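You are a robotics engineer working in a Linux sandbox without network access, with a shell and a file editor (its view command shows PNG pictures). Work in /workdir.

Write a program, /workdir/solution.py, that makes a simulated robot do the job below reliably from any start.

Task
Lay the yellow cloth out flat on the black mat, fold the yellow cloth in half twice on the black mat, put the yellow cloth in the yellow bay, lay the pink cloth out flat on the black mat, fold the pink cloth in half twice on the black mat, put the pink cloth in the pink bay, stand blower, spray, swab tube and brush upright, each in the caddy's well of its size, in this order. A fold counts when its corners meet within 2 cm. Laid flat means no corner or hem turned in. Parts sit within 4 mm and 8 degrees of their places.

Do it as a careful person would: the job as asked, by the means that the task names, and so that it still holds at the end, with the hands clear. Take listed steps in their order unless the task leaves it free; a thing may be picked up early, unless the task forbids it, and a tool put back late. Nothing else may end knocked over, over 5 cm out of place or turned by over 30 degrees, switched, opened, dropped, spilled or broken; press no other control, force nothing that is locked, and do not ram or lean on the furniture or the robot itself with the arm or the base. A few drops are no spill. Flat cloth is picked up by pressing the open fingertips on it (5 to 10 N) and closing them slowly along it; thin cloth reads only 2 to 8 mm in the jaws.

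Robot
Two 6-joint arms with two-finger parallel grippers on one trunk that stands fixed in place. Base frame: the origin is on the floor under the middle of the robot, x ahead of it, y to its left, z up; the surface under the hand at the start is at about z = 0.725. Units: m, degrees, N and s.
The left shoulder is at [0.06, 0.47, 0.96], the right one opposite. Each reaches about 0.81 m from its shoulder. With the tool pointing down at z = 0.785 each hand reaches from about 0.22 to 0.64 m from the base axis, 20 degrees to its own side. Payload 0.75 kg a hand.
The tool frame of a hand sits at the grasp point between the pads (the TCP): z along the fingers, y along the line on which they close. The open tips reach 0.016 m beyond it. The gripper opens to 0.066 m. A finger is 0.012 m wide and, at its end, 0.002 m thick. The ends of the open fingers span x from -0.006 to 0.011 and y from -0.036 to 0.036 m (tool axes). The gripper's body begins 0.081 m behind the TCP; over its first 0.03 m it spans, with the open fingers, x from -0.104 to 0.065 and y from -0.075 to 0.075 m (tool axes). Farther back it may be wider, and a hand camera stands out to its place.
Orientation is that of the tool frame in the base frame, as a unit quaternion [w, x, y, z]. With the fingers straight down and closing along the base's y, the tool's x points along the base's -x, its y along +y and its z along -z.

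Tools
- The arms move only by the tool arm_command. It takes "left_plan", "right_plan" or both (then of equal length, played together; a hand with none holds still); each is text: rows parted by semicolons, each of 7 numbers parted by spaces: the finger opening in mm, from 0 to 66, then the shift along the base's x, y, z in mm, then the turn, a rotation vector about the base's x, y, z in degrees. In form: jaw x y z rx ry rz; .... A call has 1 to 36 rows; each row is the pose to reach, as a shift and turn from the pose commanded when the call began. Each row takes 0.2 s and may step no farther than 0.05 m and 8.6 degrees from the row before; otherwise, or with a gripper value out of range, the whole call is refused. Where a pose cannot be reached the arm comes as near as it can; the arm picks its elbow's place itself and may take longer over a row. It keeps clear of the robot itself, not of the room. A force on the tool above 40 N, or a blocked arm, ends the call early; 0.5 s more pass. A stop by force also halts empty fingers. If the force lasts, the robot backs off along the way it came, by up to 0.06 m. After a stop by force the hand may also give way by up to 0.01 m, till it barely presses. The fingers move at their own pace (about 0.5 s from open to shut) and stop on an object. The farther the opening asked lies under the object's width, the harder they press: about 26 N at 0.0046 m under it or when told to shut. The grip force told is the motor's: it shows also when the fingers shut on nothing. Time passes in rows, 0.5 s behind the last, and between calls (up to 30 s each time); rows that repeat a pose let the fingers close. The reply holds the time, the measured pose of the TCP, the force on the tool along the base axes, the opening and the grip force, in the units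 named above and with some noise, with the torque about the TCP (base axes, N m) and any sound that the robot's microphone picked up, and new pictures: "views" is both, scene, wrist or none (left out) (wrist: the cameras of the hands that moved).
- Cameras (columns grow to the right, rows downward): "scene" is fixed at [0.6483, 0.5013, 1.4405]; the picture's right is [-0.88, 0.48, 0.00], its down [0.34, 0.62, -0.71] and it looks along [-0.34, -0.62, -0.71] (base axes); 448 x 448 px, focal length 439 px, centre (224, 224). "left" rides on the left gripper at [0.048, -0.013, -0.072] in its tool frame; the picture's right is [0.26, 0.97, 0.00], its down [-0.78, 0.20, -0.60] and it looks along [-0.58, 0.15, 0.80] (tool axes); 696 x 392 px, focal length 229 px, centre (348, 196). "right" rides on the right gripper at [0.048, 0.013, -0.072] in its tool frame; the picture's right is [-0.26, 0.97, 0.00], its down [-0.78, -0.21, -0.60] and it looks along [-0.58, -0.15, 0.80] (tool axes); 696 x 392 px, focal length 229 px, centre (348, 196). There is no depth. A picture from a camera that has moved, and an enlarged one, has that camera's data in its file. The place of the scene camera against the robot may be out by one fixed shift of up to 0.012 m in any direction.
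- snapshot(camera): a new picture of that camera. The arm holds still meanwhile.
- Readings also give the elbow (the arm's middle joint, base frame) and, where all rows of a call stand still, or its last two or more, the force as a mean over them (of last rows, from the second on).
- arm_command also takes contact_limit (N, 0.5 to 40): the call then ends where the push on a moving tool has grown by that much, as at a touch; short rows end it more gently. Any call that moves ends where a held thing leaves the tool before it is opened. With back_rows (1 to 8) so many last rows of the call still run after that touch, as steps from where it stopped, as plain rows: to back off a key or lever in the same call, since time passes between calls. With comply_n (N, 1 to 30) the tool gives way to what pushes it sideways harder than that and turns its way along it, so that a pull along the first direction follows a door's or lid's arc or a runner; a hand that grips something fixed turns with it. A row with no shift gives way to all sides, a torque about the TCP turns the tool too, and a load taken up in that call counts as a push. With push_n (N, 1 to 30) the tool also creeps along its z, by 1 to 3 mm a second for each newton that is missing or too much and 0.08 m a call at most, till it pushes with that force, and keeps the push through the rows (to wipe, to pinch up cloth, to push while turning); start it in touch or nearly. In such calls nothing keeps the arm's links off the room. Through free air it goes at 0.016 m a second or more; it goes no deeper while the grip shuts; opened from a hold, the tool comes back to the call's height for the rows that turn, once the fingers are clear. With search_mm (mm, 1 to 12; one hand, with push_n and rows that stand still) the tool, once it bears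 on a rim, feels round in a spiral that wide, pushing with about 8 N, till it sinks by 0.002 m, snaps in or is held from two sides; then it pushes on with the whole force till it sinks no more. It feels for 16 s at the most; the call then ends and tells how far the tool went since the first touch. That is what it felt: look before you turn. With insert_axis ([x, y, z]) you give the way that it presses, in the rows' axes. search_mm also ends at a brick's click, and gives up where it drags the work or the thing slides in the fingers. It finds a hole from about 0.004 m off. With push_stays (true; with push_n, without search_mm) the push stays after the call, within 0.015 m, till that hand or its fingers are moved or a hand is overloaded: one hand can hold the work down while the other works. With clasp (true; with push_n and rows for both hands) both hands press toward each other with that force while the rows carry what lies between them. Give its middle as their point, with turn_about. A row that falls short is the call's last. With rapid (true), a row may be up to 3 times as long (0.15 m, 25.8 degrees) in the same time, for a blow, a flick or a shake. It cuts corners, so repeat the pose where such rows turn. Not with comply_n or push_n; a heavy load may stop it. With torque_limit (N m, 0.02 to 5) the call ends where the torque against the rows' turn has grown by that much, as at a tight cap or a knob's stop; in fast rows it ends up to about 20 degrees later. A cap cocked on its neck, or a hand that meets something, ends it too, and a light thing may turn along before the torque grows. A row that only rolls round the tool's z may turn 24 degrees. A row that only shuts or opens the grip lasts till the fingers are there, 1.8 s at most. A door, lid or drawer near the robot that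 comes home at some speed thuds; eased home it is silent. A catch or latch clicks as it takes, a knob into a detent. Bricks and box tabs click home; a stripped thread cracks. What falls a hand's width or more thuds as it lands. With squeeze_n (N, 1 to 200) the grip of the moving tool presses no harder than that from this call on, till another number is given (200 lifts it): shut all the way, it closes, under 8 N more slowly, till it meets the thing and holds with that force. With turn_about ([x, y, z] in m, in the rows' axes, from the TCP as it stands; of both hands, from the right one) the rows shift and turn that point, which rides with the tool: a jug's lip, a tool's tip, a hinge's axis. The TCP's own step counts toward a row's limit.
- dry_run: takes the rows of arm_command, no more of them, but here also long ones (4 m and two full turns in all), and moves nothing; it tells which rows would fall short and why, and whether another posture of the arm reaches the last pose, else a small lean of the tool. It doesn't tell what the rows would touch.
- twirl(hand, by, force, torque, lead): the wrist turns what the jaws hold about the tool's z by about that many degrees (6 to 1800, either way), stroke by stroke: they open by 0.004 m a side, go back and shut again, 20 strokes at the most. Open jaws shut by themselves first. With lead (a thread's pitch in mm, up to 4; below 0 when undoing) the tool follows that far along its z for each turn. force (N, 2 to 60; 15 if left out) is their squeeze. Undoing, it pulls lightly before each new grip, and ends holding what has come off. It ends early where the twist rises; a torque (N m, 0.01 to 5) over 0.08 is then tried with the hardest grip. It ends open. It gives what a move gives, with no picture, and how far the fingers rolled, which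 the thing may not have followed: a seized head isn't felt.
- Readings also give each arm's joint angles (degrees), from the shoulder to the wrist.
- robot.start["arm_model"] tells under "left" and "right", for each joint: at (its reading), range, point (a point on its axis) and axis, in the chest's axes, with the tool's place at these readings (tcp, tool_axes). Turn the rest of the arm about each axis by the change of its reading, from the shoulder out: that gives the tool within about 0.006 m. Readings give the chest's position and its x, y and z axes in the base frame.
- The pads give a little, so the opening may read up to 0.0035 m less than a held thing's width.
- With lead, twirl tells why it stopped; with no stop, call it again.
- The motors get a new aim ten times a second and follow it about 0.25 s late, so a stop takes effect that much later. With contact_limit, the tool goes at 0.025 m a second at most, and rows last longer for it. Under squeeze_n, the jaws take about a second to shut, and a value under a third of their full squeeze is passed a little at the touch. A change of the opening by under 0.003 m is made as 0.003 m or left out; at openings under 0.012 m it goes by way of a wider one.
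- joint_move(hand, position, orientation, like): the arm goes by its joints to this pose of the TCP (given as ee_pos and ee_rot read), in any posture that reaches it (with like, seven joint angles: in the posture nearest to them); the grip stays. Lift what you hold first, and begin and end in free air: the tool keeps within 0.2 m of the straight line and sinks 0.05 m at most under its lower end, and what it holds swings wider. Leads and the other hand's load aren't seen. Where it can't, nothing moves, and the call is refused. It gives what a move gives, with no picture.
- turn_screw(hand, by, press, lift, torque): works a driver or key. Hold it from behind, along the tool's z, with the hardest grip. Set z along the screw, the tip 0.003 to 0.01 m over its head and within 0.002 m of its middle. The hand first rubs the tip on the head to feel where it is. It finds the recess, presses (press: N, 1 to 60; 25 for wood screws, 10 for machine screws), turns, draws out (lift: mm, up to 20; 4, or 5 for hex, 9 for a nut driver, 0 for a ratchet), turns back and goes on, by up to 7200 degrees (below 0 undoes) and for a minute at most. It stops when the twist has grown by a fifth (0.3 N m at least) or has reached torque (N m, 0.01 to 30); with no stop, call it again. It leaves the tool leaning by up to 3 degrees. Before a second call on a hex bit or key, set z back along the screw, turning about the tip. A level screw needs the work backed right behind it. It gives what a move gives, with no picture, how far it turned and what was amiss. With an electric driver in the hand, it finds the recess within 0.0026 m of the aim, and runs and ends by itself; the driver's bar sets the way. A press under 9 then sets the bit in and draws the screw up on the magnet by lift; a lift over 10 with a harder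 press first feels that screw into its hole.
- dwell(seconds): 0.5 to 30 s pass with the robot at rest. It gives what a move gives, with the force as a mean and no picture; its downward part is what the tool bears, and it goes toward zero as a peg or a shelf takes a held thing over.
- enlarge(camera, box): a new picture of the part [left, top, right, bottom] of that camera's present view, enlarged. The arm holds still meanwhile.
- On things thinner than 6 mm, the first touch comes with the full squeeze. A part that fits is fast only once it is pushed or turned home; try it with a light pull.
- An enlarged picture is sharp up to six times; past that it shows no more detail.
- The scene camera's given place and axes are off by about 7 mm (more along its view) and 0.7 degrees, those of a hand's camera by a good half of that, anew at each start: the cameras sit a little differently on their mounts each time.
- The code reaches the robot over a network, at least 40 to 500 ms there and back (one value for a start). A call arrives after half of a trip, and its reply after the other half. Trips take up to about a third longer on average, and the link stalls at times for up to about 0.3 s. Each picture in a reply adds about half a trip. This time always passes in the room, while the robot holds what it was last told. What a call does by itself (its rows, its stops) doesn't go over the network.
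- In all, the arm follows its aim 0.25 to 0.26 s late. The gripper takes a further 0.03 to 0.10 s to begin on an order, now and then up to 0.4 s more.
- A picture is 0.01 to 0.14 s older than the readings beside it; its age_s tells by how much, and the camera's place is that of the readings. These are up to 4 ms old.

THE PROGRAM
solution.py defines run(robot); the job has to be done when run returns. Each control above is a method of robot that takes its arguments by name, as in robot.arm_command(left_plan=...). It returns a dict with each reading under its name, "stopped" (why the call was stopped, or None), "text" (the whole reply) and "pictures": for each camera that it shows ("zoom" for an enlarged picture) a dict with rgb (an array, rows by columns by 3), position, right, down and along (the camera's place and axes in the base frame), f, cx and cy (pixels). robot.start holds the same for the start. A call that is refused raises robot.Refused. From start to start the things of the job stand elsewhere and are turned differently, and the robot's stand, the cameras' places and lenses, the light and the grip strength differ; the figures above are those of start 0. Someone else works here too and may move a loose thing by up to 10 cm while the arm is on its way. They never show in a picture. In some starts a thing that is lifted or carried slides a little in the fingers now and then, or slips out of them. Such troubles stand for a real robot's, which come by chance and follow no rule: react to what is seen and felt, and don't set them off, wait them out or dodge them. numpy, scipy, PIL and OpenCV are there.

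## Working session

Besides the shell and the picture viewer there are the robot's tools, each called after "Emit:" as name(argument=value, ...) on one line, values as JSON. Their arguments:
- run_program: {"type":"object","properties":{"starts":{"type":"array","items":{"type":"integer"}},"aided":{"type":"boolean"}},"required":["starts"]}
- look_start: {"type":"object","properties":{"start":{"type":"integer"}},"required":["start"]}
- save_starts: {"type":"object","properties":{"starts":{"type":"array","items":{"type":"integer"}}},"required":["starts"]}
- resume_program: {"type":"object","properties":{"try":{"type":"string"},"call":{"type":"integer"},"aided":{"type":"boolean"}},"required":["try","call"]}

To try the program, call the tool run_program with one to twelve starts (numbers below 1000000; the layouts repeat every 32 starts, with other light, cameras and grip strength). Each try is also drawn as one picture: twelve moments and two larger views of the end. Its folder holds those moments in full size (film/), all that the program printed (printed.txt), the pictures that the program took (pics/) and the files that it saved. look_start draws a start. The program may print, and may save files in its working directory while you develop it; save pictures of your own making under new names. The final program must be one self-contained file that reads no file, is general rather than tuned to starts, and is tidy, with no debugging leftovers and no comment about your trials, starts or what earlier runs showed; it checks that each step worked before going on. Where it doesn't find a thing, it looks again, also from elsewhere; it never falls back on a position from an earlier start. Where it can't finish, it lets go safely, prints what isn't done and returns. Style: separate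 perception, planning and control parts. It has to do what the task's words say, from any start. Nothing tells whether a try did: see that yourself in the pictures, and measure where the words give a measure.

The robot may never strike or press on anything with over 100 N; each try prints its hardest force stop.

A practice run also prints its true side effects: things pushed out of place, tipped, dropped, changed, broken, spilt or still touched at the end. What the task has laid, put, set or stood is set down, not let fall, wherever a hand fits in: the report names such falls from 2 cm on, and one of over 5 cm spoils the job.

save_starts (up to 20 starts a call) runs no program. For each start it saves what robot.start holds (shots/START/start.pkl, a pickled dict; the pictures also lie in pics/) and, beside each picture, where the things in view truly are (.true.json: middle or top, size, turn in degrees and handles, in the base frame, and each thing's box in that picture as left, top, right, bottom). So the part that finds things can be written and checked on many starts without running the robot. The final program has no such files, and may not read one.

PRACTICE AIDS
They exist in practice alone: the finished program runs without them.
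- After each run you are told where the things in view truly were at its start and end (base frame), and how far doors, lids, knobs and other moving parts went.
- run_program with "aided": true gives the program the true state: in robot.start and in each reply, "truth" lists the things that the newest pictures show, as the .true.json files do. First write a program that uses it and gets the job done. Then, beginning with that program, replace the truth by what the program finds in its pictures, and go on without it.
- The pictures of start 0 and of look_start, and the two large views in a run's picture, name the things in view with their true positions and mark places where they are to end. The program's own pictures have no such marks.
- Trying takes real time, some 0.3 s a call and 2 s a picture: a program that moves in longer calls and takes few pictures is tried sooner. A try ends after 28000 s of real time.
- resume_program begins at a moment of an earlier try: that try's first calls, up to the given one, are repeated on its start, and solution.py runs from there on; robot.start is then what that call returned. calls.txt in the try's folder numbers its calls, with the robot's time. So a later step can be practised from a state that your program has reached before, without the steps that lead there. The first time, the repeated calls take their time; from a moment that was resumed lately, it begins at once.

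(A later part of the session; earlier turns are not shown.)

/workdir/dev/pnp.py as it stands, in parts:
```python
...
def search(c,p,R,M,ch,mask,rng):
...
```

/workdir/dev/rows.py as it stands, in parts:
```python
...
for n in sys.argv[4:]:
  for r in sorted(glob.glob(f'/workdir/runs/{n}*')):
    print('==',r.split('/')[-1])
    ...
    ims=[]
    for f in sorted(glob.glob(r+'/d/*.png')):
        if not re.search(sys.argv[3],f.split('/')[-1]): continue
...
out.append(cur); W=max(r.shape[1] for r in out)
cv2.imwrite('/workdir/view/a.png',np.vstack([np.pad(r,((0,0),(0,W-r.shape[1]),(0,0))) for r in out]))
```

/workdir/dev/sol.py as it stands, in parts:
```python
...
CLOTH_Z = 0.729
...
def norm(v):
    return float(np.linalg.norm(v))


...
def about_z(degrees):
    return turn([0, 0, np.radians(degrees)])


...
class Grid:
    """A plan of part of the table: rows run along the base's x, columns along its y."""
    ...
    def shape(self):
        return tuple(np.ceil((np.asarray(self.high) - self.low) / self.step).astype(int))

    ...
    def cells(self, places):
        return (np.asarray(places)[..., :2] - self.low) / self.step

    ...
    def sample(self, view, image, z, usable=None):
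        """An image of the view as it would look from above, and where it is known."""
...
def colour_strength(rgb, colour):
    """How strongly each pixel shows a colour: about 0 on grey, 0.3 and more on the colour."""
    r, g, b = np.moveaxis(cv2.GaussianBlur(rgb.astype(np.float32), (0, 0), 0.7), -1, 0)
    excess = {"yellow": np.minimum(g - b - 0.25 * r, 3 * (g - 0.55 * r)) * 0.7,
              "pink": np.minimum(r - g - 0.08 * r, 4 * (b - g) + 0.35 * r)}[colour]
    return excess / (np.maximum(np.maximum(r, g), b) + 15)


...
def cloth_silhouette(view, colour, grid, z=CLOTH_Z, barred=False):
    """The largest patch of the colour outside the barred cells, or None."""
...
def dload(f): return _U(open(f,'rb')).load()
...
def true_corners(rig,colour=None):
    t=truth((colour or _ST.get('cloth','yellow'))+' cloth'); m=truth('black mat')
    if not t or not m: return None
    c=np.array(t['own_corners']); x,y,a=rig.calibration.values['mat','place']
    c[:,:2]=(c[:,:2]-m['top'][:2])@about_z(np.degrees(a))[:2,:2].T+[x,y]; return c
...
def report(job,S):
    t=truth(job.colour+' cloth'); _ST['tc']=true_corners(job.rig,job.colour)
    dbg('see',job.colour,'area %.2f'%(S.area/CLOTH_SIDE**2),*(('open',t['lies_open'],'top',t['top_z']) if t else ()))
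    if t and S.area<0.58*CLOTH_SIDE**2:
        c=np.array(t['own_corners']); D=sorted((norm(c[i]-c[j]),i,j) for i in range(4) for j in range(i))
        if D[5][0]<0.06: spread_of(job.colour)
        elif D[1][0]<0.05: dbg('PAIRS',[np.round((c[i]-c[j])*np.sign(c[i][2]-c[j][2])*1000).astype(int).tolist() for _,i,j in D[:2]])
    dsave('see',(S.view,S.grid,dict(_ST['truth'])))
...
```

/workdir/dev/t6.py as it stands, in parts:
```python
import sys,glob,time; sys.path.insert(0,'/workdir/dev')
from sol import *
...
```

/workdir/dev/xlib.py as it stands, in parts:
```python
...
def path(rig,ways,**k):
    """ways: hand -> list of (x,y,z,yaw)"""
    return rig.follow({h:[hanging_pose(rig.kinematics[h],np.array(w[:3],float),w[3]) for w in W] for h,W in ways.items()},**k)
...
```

Emit:
run_program(starts=[300,301,302,303,304,305], aided=true)

```text
start 300: the program ran to its end; ended at 474 s after 233 calls; force stops 0; side effects: none; picture: runs/043_start300/film.png
truly, at the start (base frame, m): yellow cloth middle [0.483, 0.14, 0.74], its own corners [[0.381, 0.099, 0.726], [0.451, 0.147, 0.726], [0.557, 0.076, 0.727], [0.478, 0.23, 0.727]], 29% lying open; black mat top [0.45, -0.1, 0.727], turned -90.0 degrees; yellow bay top [0.396, -0.37, 0.729], turned -90.0 degrees; pink cloth middle [0.42, 0.264, 0.741], its own corners [[0.429, 0.337, 0.726], [0.504, 0.282, 0.726], [0.403, 0.32, 0.729], [0.329, 0.294, 0.726]], 27% lying open; pink bay top [0.564, -0.37, 0.729], turned -90.0 degrees; air blower middle [0.34, -0.566, 0.777], turned -23.0 degrees; screen spray middle [0.666, -0.568, 0.777], turned -28.0 degrees; swab tube middle [0.572, -0.577, 0.764], turned 156.0 degrees; dusting brush middle [0.455, -0.54, 0.769], turned -109.0 degrees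; cleaning caddy middle [0.48, -0.395, 0.739], turned -90.0 degrees
truly, at the end (base frame, m): yellow cloth middle [0.53, -0.021, 0.729], its own corners [[0.628, 0.111, 0.739], [0.405, 0.078, 0.741], [0.424, -0.156, 0.743], [0.579, -0.107, 0.734]], 90% lying open; black mat top [0.45, -0.1, 0.727], turned -90.0 degrees; yellow bay top [0.396, -0.37, 0.729], turned -90.0 degrees; pink cloth middle [0.42, 0.264, 0.741], its own corners [[0.429, 0.337, 0.726], [0.504, 0.282, 0.726], [0.403, 0.32, 0.729], [0.329, 0.294, 0.726]], 27% lying open; pink bay top [0.564, -0.37, 0.729], turned -90.0 degrees; air blower middle [0.34, -0.566, 0.777], turned -23.0 degrees; screen spray middle [0.666, -0.568, 0.777], turned -28.0 degrees; swab tube middle [0.572, -0.577, 0.764], turned 156.0 degrees; dusting brush middle [0.455, -0.54, 0.769], turned -109.0 degrees; cleaning caddy middle [0.48, -0.395, 0.739], turned -90.0 degrees; cooling fan middle [0.562, 0.461, 0.763], turned -90.0 degrees; memory module middle [0.484, 0.459, 0.748], turned -90.0 degrees; dust filter middle [0.6, 0.5, 0.761], turned -90.0 degrees; card rack middle [0.54, 0.5, 0.738], turned -90.0 degrees; cooling fan middle [0.562, 0.539, 0.763], turned -90.0 degrees; controller card middle [0.518, 0.538, 0.76], turned -90.0 degrees

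start 301: the program ran to its end; ended at 370 s after 229 calls; force stops 0; side effects: none; picture: runs/043_start301/film.png
truly, at the start (base frame, m): yellow cloth middle [0.433, 0.14, 0.74], its own corners [[0.331, 0.099, 0.726], [0.401, 0.147, 0.726], [0.507, 0.076, 0.727], [0.428, 0.23, 0.727]], 29% lying open; black mat top [0.4, -0.1, 0.727], turned -90.0 degrees; yellow bay top [0.346, -0.37, 0.729], turned -90.0 degrees; pink cloth middle [0.37, 0.263, 0.741], its own corners [[0.379, 0.337, 0.726], [0.454, 0.282, 0.726], [0.353, 0.32, 0.729], [0.279, 0.294, 0.726]], 27% lying open; pink bay top [0.514, -0.37, 0.729], turned -90.0 degrees; air blower middle [0.326, -0.569, 0.777], turned 165.0 degrees; screen spray middle [0.449, -0.595, 0.777], turned -116.0 degrees; swab tube middle [0.551, -0.581, 0.764], turned -5.0 degrees; dusting brush middle [0.481, -0.538, 0.769], turned -103.0 degrees; cleaning caddy middle [0.43, -0.396, 0.739], turned -90.0 degrees
truly, at the end (base frame, m): yellow cloth middle [0.519, 0.019, 0.728], its own corners [[0.413, 0.166, 0.731], [0.664, 0.12, 0.726], [0.623, -0.125, 0.726], [0.406, -0.058, 0.728]], 96% lying open; black mat top [0.4, -0.1, 0.727], turned -90.0 degrees; yellow bay top [0.346, -0.37, 0.729], turned -90.0 degrees; pink cloth middle [0.37, 0.263, 0.741], its own corners [[0.379, 0.337, 0.726], [0.456, 0.282, 0.726], [0.353, 0.32, 0.729], [0.279, 0.294, 0.726]], 27% lying open; pink bay top [0.514, -0.37, 0.729], turned -90.0 degrees; air blower middle [0.326, -0.569, 0.777], turned 165.0 degrees; screen spray middle [0.449, -0.595, 0.777], turned -116.0 degrees; swab tube middle [0.551, -0.581, 0.764], turned -5.0 degrees; dusting brush middle [0.481, -0.538, 0.769], turned -103.0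 degrees; cleaning caddy middle [0.43, -0.396, 0.739], turned -90.0 degrees

start 302: the program ran to its end; ended at 490 s after 255 calls; force stops 0; side effects: none; picture: runs/043_start302/film.png
truly, at the start (base frame, m): yellow cloth middle [0.483, 0.09, 0.74], its own corners [[0.381, 0.049, 0.726], [0.451, 0.097, 0.726], [0.557, 0.026, 0.727], [0.478, 0.18, 0.727]], 29% lying open; black mat top [0.45, -0.15, 0.727], turned -90.0 degrees; yellow bay top [0.396, -0.42, 0.729], turned -90.0 degrees; pink cloth middle [0.42, 0.213, 0.741], its own corners [[0.429, 0.287, 0.726], [0.504, 0.232, 0.726], [0.403, 0.27, 0.729], [0.329, 0.244, 0.726]], 27% lying open; pink bay top [0.564, -0.42, 0.729], turned -90.0 degrees; air blower middle [0.364, -0.61, 0.777], turned 153.0 degrees; screen spray middle [0.648, -0.592, 0.777], turned 15.0 degrees; swab tube middle [0.426, -0.605, 0.764], turned 116.0 degrees; dusting brush middle [0.484, -0.608, 0.769], turned -99.0 degrees; cleaning caddy middle [0.48, -0.446, 0.739], turned -90.0 degrees; array drive middle [0.365, 0.423, 0.783], turned -90.0 degrees
truly, at the end (base frame, m): yellow cloth middle [0.461, -0.14, 0.73], its own corners [[0.338, -0.008, 0.73], [0.334, -0.262, 0.737], [0.582, -0.262, 0.728], [0.543, -0.014, 0.728]], 89% lying open; black mat top [0.45, -0.15, 0.727], turned -90.0 degrees; yellow bay top [0.396, -0.42, 0.729], turned -90.0 degrees; pink cloth middle [0.42, 0.213, 0.741], its own corners [[0.429, 0.287, 0.726], [0.504, 0.232, 0.726], [0.403, 0.27, 0.729], [0.329, 0.244, 0.726]], 27% lying open; pink bay top [0.564, -0.42, 0.729], turned -90.0 degrees; air blower middle [0.364, -0.61, 0.777], turned 153.0 degrees; screen spray middle [0.648, -0.592, 0.777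], turned 15.0 degrees; swab tube middle [0.426, -0.605, 0.764], turned 116.0 degrees; dusting brush middle [0.484, -0.608, 0.769], turned -99.0 degrees; cleaning caddy middle [0.48, -0.446, 0.739], turned -90.0 degrees; array drive middle [0.365, 0.423, 0.783], turned -90.0 degrees; memory module middle [0.484, 0.409, 0.748], turned -90.0 degrees; boot stick middle [0.52, 0.408, 0.753], turned -90.0 degrees

start 303: the program ran to its end; ended at 368 s after 219 calls; force stops 1, the hardest at 42 N; side effects: none; picture: runs/043_start303/film.png
truly, at the start (base frame, m): yellow cloth middle [0.483, 0.14, 0.74], its own corners [[0.381, 0.099, 0.726], [0.451, 0.147, 0.726], [0.557, 0.076, 0.727], [0.478, 0.23, 0.727]], 29% lying open; black mat top [0.45, -0.1, 0.727], turned -90.0 degrees; yellow bay top [0.396, -0.37, 0.729], turned -90.0 degrees; pink cloth middle [0.42, 0.264, 0.741], its own corners [[0.429, 0.337, 0.726], [0.504, 0.282, 0.726], [0.403, 0.32, 0.729], [0.329, 0.294, 0.726]], 27% lying open; pink bay top [0.564, -0.37, 0.729], turned -90.0 degrees; air blower middle [0.307, -0.555, 0.777], turned 134.0 degrees; screen spray middle [0.415, -0.555, 0.777], turned -82.0 degrees; swab tube middle [0.683, -0.561, 0.764], turned -157.0 degrees; dusting brush middle [0.538, -0.546, 0.769], turned -123.0 degrees; array drive middle [0.365, 0.473, 0.783], turned -90.0 degrees
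truly, at the end (base frame, m): yellow cloth middle [0.458, -0.068, 0.729], its own corners [[0.576, 0.064, 0.728], [0.561, -0.168, 0.734], [0.34, -0.208, 0.729], [0.33, 0.039, 0.728]], 98% lying open; black mat top [0.45, -0.1, 0.727], turned -90.0 degrees; yellow bay top [0.396, -0.37, 0.729], turned -90.0 degrees; pink cloth middle [0.42, 0.263, 0.741], its own corners [[0.429, 0.337, 0.726], [0.507, 0.281, 0.726], [0.404, 0.322, 0.729], [0.329, 0.294, 0.726]], 27% lying open; pink bay top [0.564, -0.37, 0.729], turned -90.0 degrees; air blower middle [0.307, -0.555, 0.777], turned 134.0 degrees; screen spray middle [0.415, -0.555, 0.777], turned -82.0 degrees; swab tube middle [0.683, -0.561, 0.764], turned -157.0 degrees; dusting brush middle [0.538, -0.546, 0.769], turned -123.0 degrees; cleaning caddy middle [0.48, -0.395, 0.739], turned -90.0 degrees; array drive middle [0.365, 0.473, 0.783], turned -90.0 degrees; memory module middle [0.484, 0.459, 0.748], turned -90.0 degrees; boot stick middle [0.52, 0.458, 0.753], turned -90.0 degrees

start 304: the program ran to its end; ended at 689 s after 388 calls; force stops 0; side effects: none; picture: runs/043_start304/film.png
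truly, at the start (base frame, m): yellow cloth middle [0.483, 0.14, 0.74], its own corners [[0.381, 0.099, 0.726], [0.451, 0.147, 0.726], [0.557, 0.076, 0.727], [0.478, 0.23, 0.727]], 29% lying open; black mat top [0.45, -0.1, 0.727], turned -90.0 degrees; yellow bay top [0.396, -0.37, 0.729], turned -90.0 degrees; pink cloth middle [0.42, 0.264, 0.741], its own corners [[0.429, 0.337, 0.726], [0.504, 0.282, 0.726], [0.403, 0.32, 0.729], [0.329, 0.294, 0.726]], 27% lying open; pink bay top [0.564, -0.37, 0.729], turned -90.0 degrees; air blower middle [0.332, -0.515, 0.777], turned -90.0 degrees; screen spray middle [0.358, -0.579, 0.777], turned -52.0 degrees; swab tube middle [0.458, -0.572, 0.764], turned 60.0 degrees; dusting brush middle [0.508, -0.538, 0.769], turned -119.0 degrees; cleaning caddy middle [0.48, -0.395, 0.739], turned -90.0 degrees
truly, at the end (base frame, m): yellow cloth middle [0.395, -0.366, 0.733], its own corners [[0.451, -0.312, 0.743], [0.451, -0.307, 0.733], [0.456, -0.302, 0.731], [0.453, -0.306, 0.73]], 26% lying open; black mat top [0.45, -0.1, 0.727], turned -90.0 degrees; yellow bay top [0.396, -0.37, 0.729], turned -90.0 degrees; pink cloth middle [0.458, -0.085, 0.73], its own corners [[0.538, 0.036, 0.729], [0.332, 0.04, 0.734], [0.336, -0.211, 0.731], [0.588, -0.199, 0.728]], 92% lying open; pink bay top [0.564, -0.37, 0.729], turned -90.0 degrees; air blower middle [0.332, -0.515, 0.777], turned -90.0 degrees; screen spray middle [0.358, -0.579, 0.777], turned -52.0 degrees; swab tube middle [0.458, -0.572, 0.764], turned 60.0 degrees; dusting brush middle [0.508, -0.538, 0.769], turned -119.0 degrees; cleaning caddy middle [0.48, -0.396, 0.739], turned -90.0 degrees; array drive middle [0.365, 0.473, 0.783], turned -90.0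 degrees; array drive middle [0.365, 0.501, 0.783], turned -90.0 degrees; memory module middle [0.484, 0.459, 0.748], turned -90.0 degrees; boot stick middle [0.52, 0.458, 0.753], turned -90.0 degrees

start 305: the program ran to its end; ended at 387 s after 220 calls; force stops 0; side effects: none; picture: runs/043_start305/film.png
truly, at the start (base frame, m): yellow cloth middle [0.483, 0.14, 0.74], its own corners [[0.381, 0.099, 0.726], [0.451, 0.147, 0.726], [0.557, 0.076, 0.727], [0.478, 0.23, 0.727]], 29% lying open; black mat top [0.45, -0.1, 0.727], turned -90.0 degrees; yellow bay top [0.396, -0.37, 0.729], turned -90.0 degrees; pink cloth middle [0.42, 0.264, 0.741], its own corners [[0.429, 0.337, 0.726], [0.504, 0.282, 0.726], [0.403, 0.32, 0.729], [0.329, 0.294, 0.726]], 27% lying open; pink bay top [0.564, -0.37, 0.729], turned -90.0 degrees; air blower middle [0.328, -0.517, 0.777], turned -91.0 degrees; screen spray middle [0.348, -0.588, 0.777], turned -5.0 degrees; swab tube middle [0.541, -0.574, 0.764], turned 122.0 degrees; dusting brush middle [0.411, -0.581, 0.769], turned -123.0 degrees; cleaning caddy middle [0.48, -0.395, 0.739], turned -90.0 degrees
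truly, at the end (base frame, m): yellow cloth middle [0.553, -0.004, 0.728], its own corners [[0.427, -0.125, 0.729], [0.447, 0.121, 0.735], [0.631, 0.114, 0.728], [0.617, -0.124, 0.739]], 85% lying open; black mat top [0.45, -0.1, 0.727], turned -90.0 degrees; yellow bay top [0.396, -0.37, 0.729], turned -90.0 degrees; pink cloth middle [0.42, 0.264, 0.741], its own corners [[0.429, 0.337, 0.726], [0.506, 0.282, 0.726], [0.404, 0.321, 0.729], [0.325, 0.294, 0.726]], 27% lying open; air blower middle [0.328, -0.517, 0.777], turned -91.0 degrees; screen spray middle [0.348, -0.588, 0.777], turned -5.0 degrees; swab tube middle [0.541, -0.574, 0.764], turned 122.0 degrees; dusting brush middle [0.411, -0.581, 0.769], turned -123.0 degrees; cleaning caddy middle [0.48, -0.395, 0.739], turned -90.0 degrees; card rack middle [0.54, 0.5, 0.738], turned -90.0 degrees
```

```bash
cd /workdir; cat > dev/seq.py <<'EOF'
"""seq.py size cols imgpat RUN... : pictures of each run in sequence, wrapped"""
import cv2,glob,numpy as np,sys,re
H=int(sys.argv[1]); cols=int(sys.argv[2]); rows=[]
for n in sys.argv[4:]:
  for r in sorted(glob.glob(f'/workdir/runs/{n}*')):
    ims=[]
    for f in sorted(glob.glob(r+'/d/*.png')):
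        if not re.search(sys.argv[3],f.split('/')[-1]): continue
        im=cv2.imread(f); m=min(im.shape[:2]); im=im[(im.shape[0]-m)//2:,(im.shape[1]-m)//2:][:m,:m]; im=cv2.resize(im,(H,H),interpolation=cv2.INTER_AREA)
        cv2.putText(im,r.split('start')[-1]+' '+f.split('/')[-1][:-4],(2,11),0,0.4,(255,255,0),1); ims.append(im)
    if len(ims)<=cols//2: rows+=ims
    else:
        while len(rows)%cols: rows.append(np.zeros((H,H,3),np.uint8))
        rows+=ims
while len(rows)%cols: rows.append(np.zeros((H,H,3),np.uint8))
cv2.imwrite('/workdir/view/a.png',np.vstack([np.hstack(rows[i:i+cols]) for i in range(0,len(rows),cols)]))
EOF
python3 dev/seq.py 196 10 'spread|drag|fold1|strip|packet|bay' 043; for r in runs/043*; do echo == $r; grep -E 'STOP|MISSED|SET DOWN|UNFIN|Error|RECOVER|hidden|real time' $r/dbg.txt | cut -c1-150; done
```

```text
== runs/043_start300
[72 136s] hidden 0.18
[122 238s] MISSED ['left']
[215 434s] MISSED ['right']
[233 473s] UNFINISHED the yellow cloth could not be laid flat
[233 473s] real time 820 cpu 17
== runs/043_start301
[56 83s] STOP stopped in row 12 (left hand): the held thing left the tool; the commanded pose is now the measured one time: 83.3
[72 104s] hidden 0.231
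[95 150s] hidden 0.052000000000000005
[107 168s] MISSED ['right']
[137 218s] MISSED ['left']
[227 367s] MISSED ['right']
[229 370s] UNFINISHED the yellow cloth could not be laid flat
[229 370s] real time 681 cpu 17
== runs/043_start302
[48 87s] STOP None time: 86.7
[51 91s] STOP None time: 91.3
[52 92s] STOP None time: 92.4
[53 94s] STOP None time: 93.5
[54 94s] STOP None time: 94.5
[70 122s] RECOVER left
[72 126s] RECOVER right
[118 220s] hidden 0.037
[141 264s] hidden 0.028
[151 284s] MISSED ['left']
[174 330s] hidden 0.065
[185 351s] MISSED ['left']
[213 406s] hidden 0.051000000000000004
[255 490s] UNFINISHED the yellow cloth could not be laid flat
[255 490s] real time 800 cpu 18
== runs/043_start303
[61 97s] hidden 0.032
[72 115s] STOP stopped in row 5 (left hand): the force on the tool passed its limit at 42 N (the readings are from after the stop); the commanded pose
[91 149s] MISSED ['left']
[126 210s] MISSED ['left', 'right']
[161 269s] MISSED ['left']
[176 294s] MISSED ['right']
[219 368s] UNFINISHED the yellow cloth could not be laid flat
[219 368s] real time 584 cpu 16
== runs/043_start304
[167 287s] MISSED ['left']
[270 476s] MISSED ['left']
[281 496s] MISSED ['right']
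[313 556s] MISSED ['right']
[363 646s] MISSED ['left']
[388 689s] UNFINISHED the pink cloth could not be laid flat
[388 689s] real time 1224 cpu 21
== runs/043_start305
[53 83s] MISSED ['left']
[129 222s] MISSED ['left']
[160 278s] MISSED ['right']
[179 310s] STOP stopped in row 2 (right hand): the held thing left the tool; the commanded pose is now the measured one time: 309.9
[185 322s] hidden 0.036000000000000004
[220 387s] UNFINISHED the yellow cloth could not be laid flat
[220 387s] real time 658 cpu 16
```

View /workdir/view/a.png

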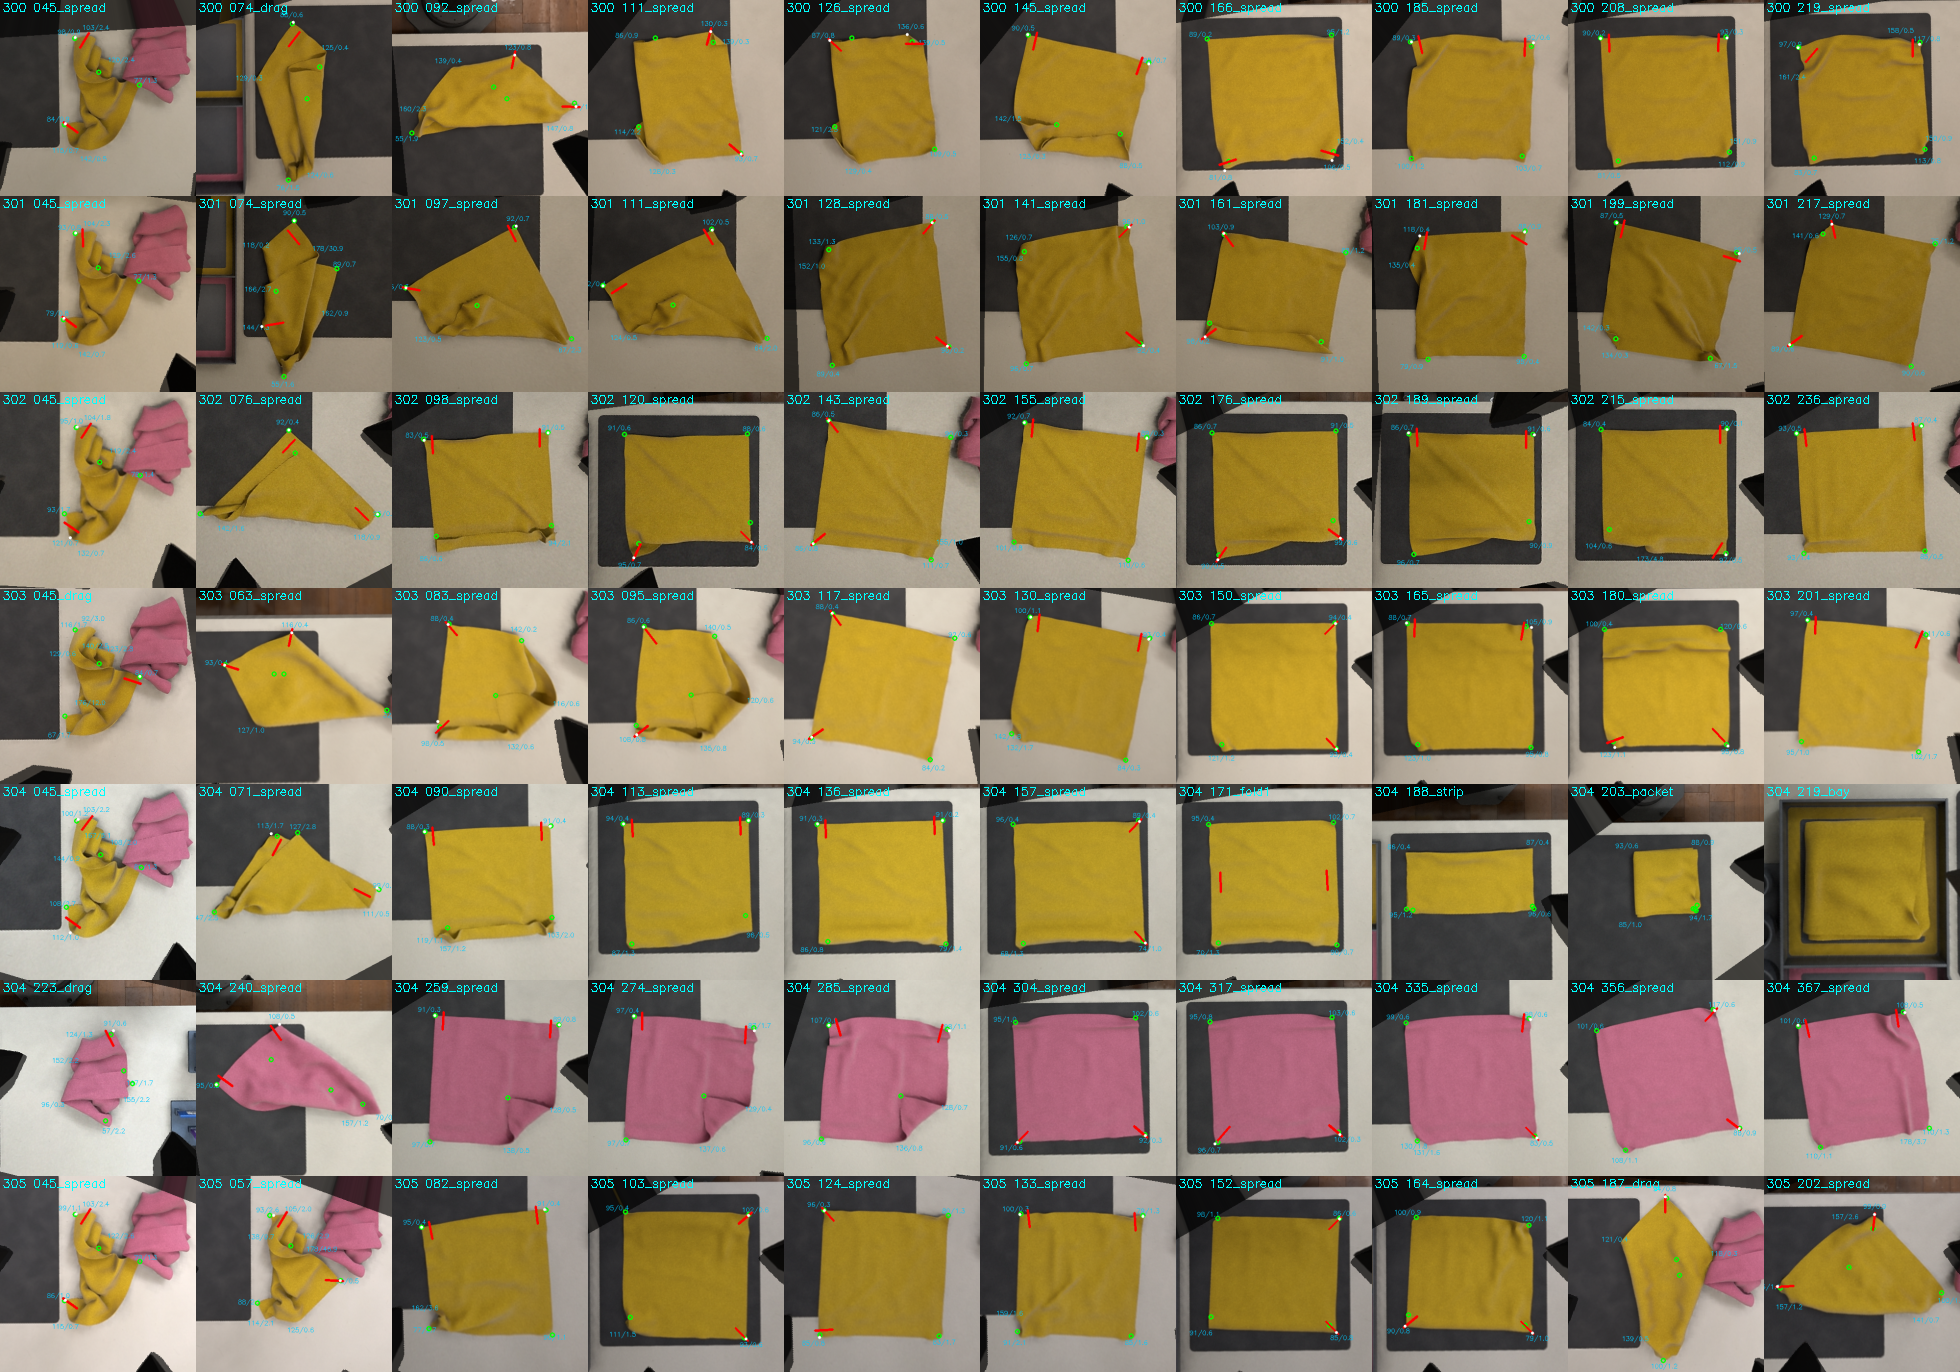

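```bash
cd /workdir; grep -h -E 'lifted|MISSED|shut' runs/043_start30[0345]/dbg.txt | grep -B2 MISSED | cut -c1-160 | head -40; echo; grep -h lifted runs/043*/dbg.txt | grep -o '\], [0-9.]*)' | tr -d '],)' | sort -n | uniq -c | tr '\n' ';' | tr -s ' '; echo; grep -E 'quad|see|REL|PAIRS|strip|packet' runs/043_start304/dbg.txt | head -24| cut -c1-170
cat > dev/crop.py <<'EOF'
"""crop.py mm_per_px cols pkl... : rectified crops around the cloth"""
import sys,glob; sys.path.insert(0,'/workdir/dev')
from sol import *
step=float(sys.argv[1]); cols=int(sys.argv[2]); ims=[]; half=float(os.environ.get('HALF',0.15))
for a in sys.argv[3:]:
  for f in sorted(glob.glob('/workdir/runs/'+a+'*.pkl')):
    z,g,T=dload(f)[:3]; best=None
    for col in ('yellow','pink'):
        S=cloth_silhouette(z,col,g)
        if S and (best is None or norm(S.centre-(g.low+g.high)/2)<norm(best.centre-(g.low+g.high)/2)): best=S; colour=col
    G=Grid(best.centre-half,best.centre+half,step/1000); im,k=G.sample(z,z.rgb,CLOTH_Z); n=int(2000*half/step)-1
    im=np.clip(im*(200/np.percentile(im.max(2)[G.sample(z,colour_strength(z.rgb,colour),CLOTH_Z)[0]>0.2],80)),0,255).astype(np.uint8)
    t=T.get(colour+' cloth')
    if t:
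        c=np.array(t['own_corners']); x,y,a=z.calibration.values['mat','place']; c[:,:2]=(c[:,:2]-T['black mat']['top'][:2])@about_z(np.degrees(a))[:2,:2].T+[x,y]
        for p in c: u=G.cells(p)[::-1].round().astype(int); cv2.circle(im,tuple(map(int,u)),3,(0,255,0),1); cv2.putText(im,'%d'%round(1000*p[2]-727),tuple(map(int,u+[-14,-4])),0,0.4,(0,255,255),1)
    cv2.putText(im,f.split('_start')[1].replace('/d/',' ')[:-4]+(' %.2f'%t['lies_open'] if t else ''),(2,12),0,0.45,(0,255,255),1); ims.append(im[:n,:n])
while len(ims)%cols: ims.append(ims[0]*0)
cv2.imwrite('/workdir/view/a.png',np.vstack([np.hstack(ims[i:i+cols]) for i in range(0,len(ims),cols)])[...,::-1])
EOF
python3 dev/crop.py 0.75 4 '043_start302/d/098' '043_start302/d/120' '043_start302/d/143' '043_start302/d/176' '043_start304/d/090' '043_start304/d/113' '043_start304/d/136' '043_start304/d/171' '043_start300/d/145' '043_start300/d/166' '043_start305/d/082' '043_start305/d/103'
```

```text
[102 198s] lifted {'left': ([424, 112, 742], [0.6, -0.7, -1.5], 1.2), 'right': ([343, 5, 746], [1.3, 2.6, -1.3], 1.7)}
[122 238s] shut {'left': ([628, 66, 731], [0.2, 0.5, 3.0], 0.3), 'right': ([414, 26, 728], [-3.6, -3.1, 3.9], 1.7)}
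[122 238s] MISSED ['left']
--
[197 395s] lifted {'left': ([416, 110, 747], [0.5, -2.0, -2.1], 2.0), 'right': ([413, -90, 749], [2.0, 2.1, -1.0], 1.7)}
[215 434s] shut {'left': ([365, 23, 728], [-3.2, 3.6, 4.3], 2.0), 'right': ([371, -186, 730], [-2.5, -0.5, 3.7], 0.0)}
[215 434s] MISSED ['right']
--
[74 117s] lifted {'left': ([298, 8, 751], [0.9, -2.7, -2.7], 2.2), 'right': ([370, -105, 750], [1.0, 0.4, -2.5], 1.1)}
[91 149s] shut {'left': ([422, -25, 728], [-0.1, -1.5, 4.8], 0.0), 'right': ([605, -46, 733], [3.2, -0.5, 4.2], 1.8)}
[91 149s] MISSED ['left']
--
[107 175s] lifted {'left': ([425, -29, 737], [-0.4, -0.1, -2.2], 1.8), 'right': ([608, -35, 742], [4.2, 2.7, -1.8], 2.5)}
[126 210s] shut {'left': ([399, -80, 730], [-1.1, -4.4, 5.4], 0.0), 'right': ([635, -111, 730], [3.0, 0.3, 4.7], 0.0)}
[126 210s] MISSED ['left', 'right']
--
[140 233s] lifted {'left': ([460, 136, 743], [1.8, -0.8, -0.5], 1.4), 'right': ([418, -63, 747], [1.0, 2.2, -2.1], 1.8)}
[161 269s] shut {'left': ([587, 32, 732], [3.9, 0.9, 5.6], 0.0), 'right': ([347, 27, 727], [-0.4, 6.0, 7.2], 1.8)}
[161 269s] MISSED ['left']
[176 294s] shut {'left': ([362, 13, 727], [-4.2, 3.5, 4.8], 1.8), 'right': ([359, -192, 730], [-3.8, -2.2, 8.9], 0.0)}
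[176 294s] MISSED ['right']
--
[147 250s] lifted {'left': ([366, 26, 751], [0.5, -0.5, -1.3], 1.6), 'right': ([375, -189, 751], [0.5, -0.5, -2.0], 1.6)}
[167 287s] shut {'left': ([581, 46, 734], [3.0, -0.9, 4.5], 0.0), 'right': ([356, 41, 727], [-0.8, 5.4, 7.1], 1.6)}
[167 287s] MISSED ['left']
--
[250 439s] lifted {'left': ([339, 14, 750], [1.6, -2.4, -1.9], 8.4), 'right': ([427, -86, 748], [0.5, 0.0, -1.4], 0.8)}
[270 476s] shut {'left': ([433, 154, 726], [-3.1, 1.4, 5.1], 0.2), 'right': ([416, -53, 733], [-2.5, -1.8, 4.5], 1.6)}
[270 476s] MISSED ['left']
[281 496s] shut {'left': ([452, 150, 726], [-3.2, 1.2, 4.8], 2.4), 'right': ([421, -46, 729], [-4.6, -2.9, 5.4], 0.0)}
[281 496s] MISSED ['right']
--
[293 520s] lifted {'left': ([452, 148, 744], [0.9, -1.2, -1.7], 2.4), 'right': ([438, -39, 750], [2.0, 2.3, -2.0], 1.8)}
[313 556s] shut {'left': ([563, 36, 733], [1.1, 0.3, 2.8], 1.6), 'right': ([580, -195, 729], [5.4, -0.6, 8.3], 0.0)}
[313 556s] MISSED ['right']
--
[346 613s] lifted {'left': ([622, 99, 745], [5.6, -2.6, -2.4], 1.6), 'right': ([422, 93, 741], [2.9, 5.2, -2.2], 2.4)}
[363 646s] shut {'left': ([634, 97, 732], [1.2, 0.2, 5.5], 0.0), 'right': ([418, 64, 730], [0.0, 5.8, 5.2], 1.8)}
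[363 646s] MISSED ['left']
--

 1 0.3; 2 0.4; 3 0.8; 1 0.9; 1 1.0; 1 1.1; 2 1.2; 7 1.4; 25 1.6; 7 1.7; 7 1.8; 10 2.0; 5 2.2; 3 2.3; 6 2.4; 1 2.5; 2 2.6; 3 2.7; 1 2.8; 1 2.9; 1 3.4; 1 7.2; 1 8.4;
[45 69s] see yellow area 0.32 open 0.29 top 0.776
[45 69s] quad [263.7, 100.6, 146.2, 171.9] dent bulge blunt skew margin [37.7, 8.2, 21.3, 36.3, -159.4]
[71 114s] see yellow area 0.51 open 0.5 top 0.748
[71 114s] quad [218.3, 350.4, 160.0, 135.3] dent bulge blunt skew margin [54.7, 19.9, 64.7, 81.5, -92.5]
[90 149s] see yellow area 0.87 open 0.86 top 0.751
[90 149s] quad [228.5, 244.1, 220.0, 255.3] dent bulge blunt skew margin [9.5, 1.9, 10.9, 0.1, -47.7]
[113 190s] see yellow area 0.98 open 0.93 top 0.746
[113 190s] quad [264.3, 259.7, 228.0, 254.5] dent bulge blunt skew margin [8.0, 2.7, 12.3, 22.6, 8.6]
[136 231s] see yellow area 0.99 open 0.95 top 0.748
[136 231s] quad [241.0, 262.0, 243.6, 254.9] dent bulge blunt skew margin [2.9, 11.3, 1.1, 1.7, 12.9]
[157 270s] see yellow area 0.98 open 0.95 top 0.746
[157 270s] quad [240.4, 262.7, 241.7, 255.7] dent bulge blunt skew margin [2.3, 14.7, 2.8, 6.8, 7.9]
[171 296s] see yellow area 1.00 open 0.96 top 0.745
[171 296s] quad [241.3, 260.1, 244.7, 258.2] dent bulge blunt skew margin [5.8, 12.8, 8.2, 1.9, 9.8]
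[188 329s] see yellow area 0.51 open 0.51 top 0.742
[188 329s] PAIRS [[0, 0, 0], [2, 13, 9]]
[188 329s] strip [124.9, 261.0, 128.1, 256.8] dent bulge blunt skew margin [6.4, 2.8, 9.4, 1.8, 30.5]
[203 355s] see yellow area 0.28 open 0.27 top 0.744
[203 355s] REL [[4, 6, 0], [1, 4, 3], [-7, 9, 9]] max 15 [0.392, -0.029, 0.732] 0.744
[203 355s] packet [131.6, 135.1, 134.3, 130.5] dent bulge blunt skew margin [6.5, 3.0, 9.3, 1.4, 22.2]
[219 383s] REL [[3, 4, 1], [-2, -1, 3], [-2, -6, 13]] max 16 [0.395, -0.366, 0.733] 0.75
[223 388s] see pink area 0.27 open 0.27 top 0.764
[223 388s] quad [162.4, 105.2, 153.1, 128.3] dent bulge blunt skew margin [22.1, 16.2, 29.9, 22.0, -269.6]
[240 421s] see pink area 0.55 open 0.53 top 0.758
```

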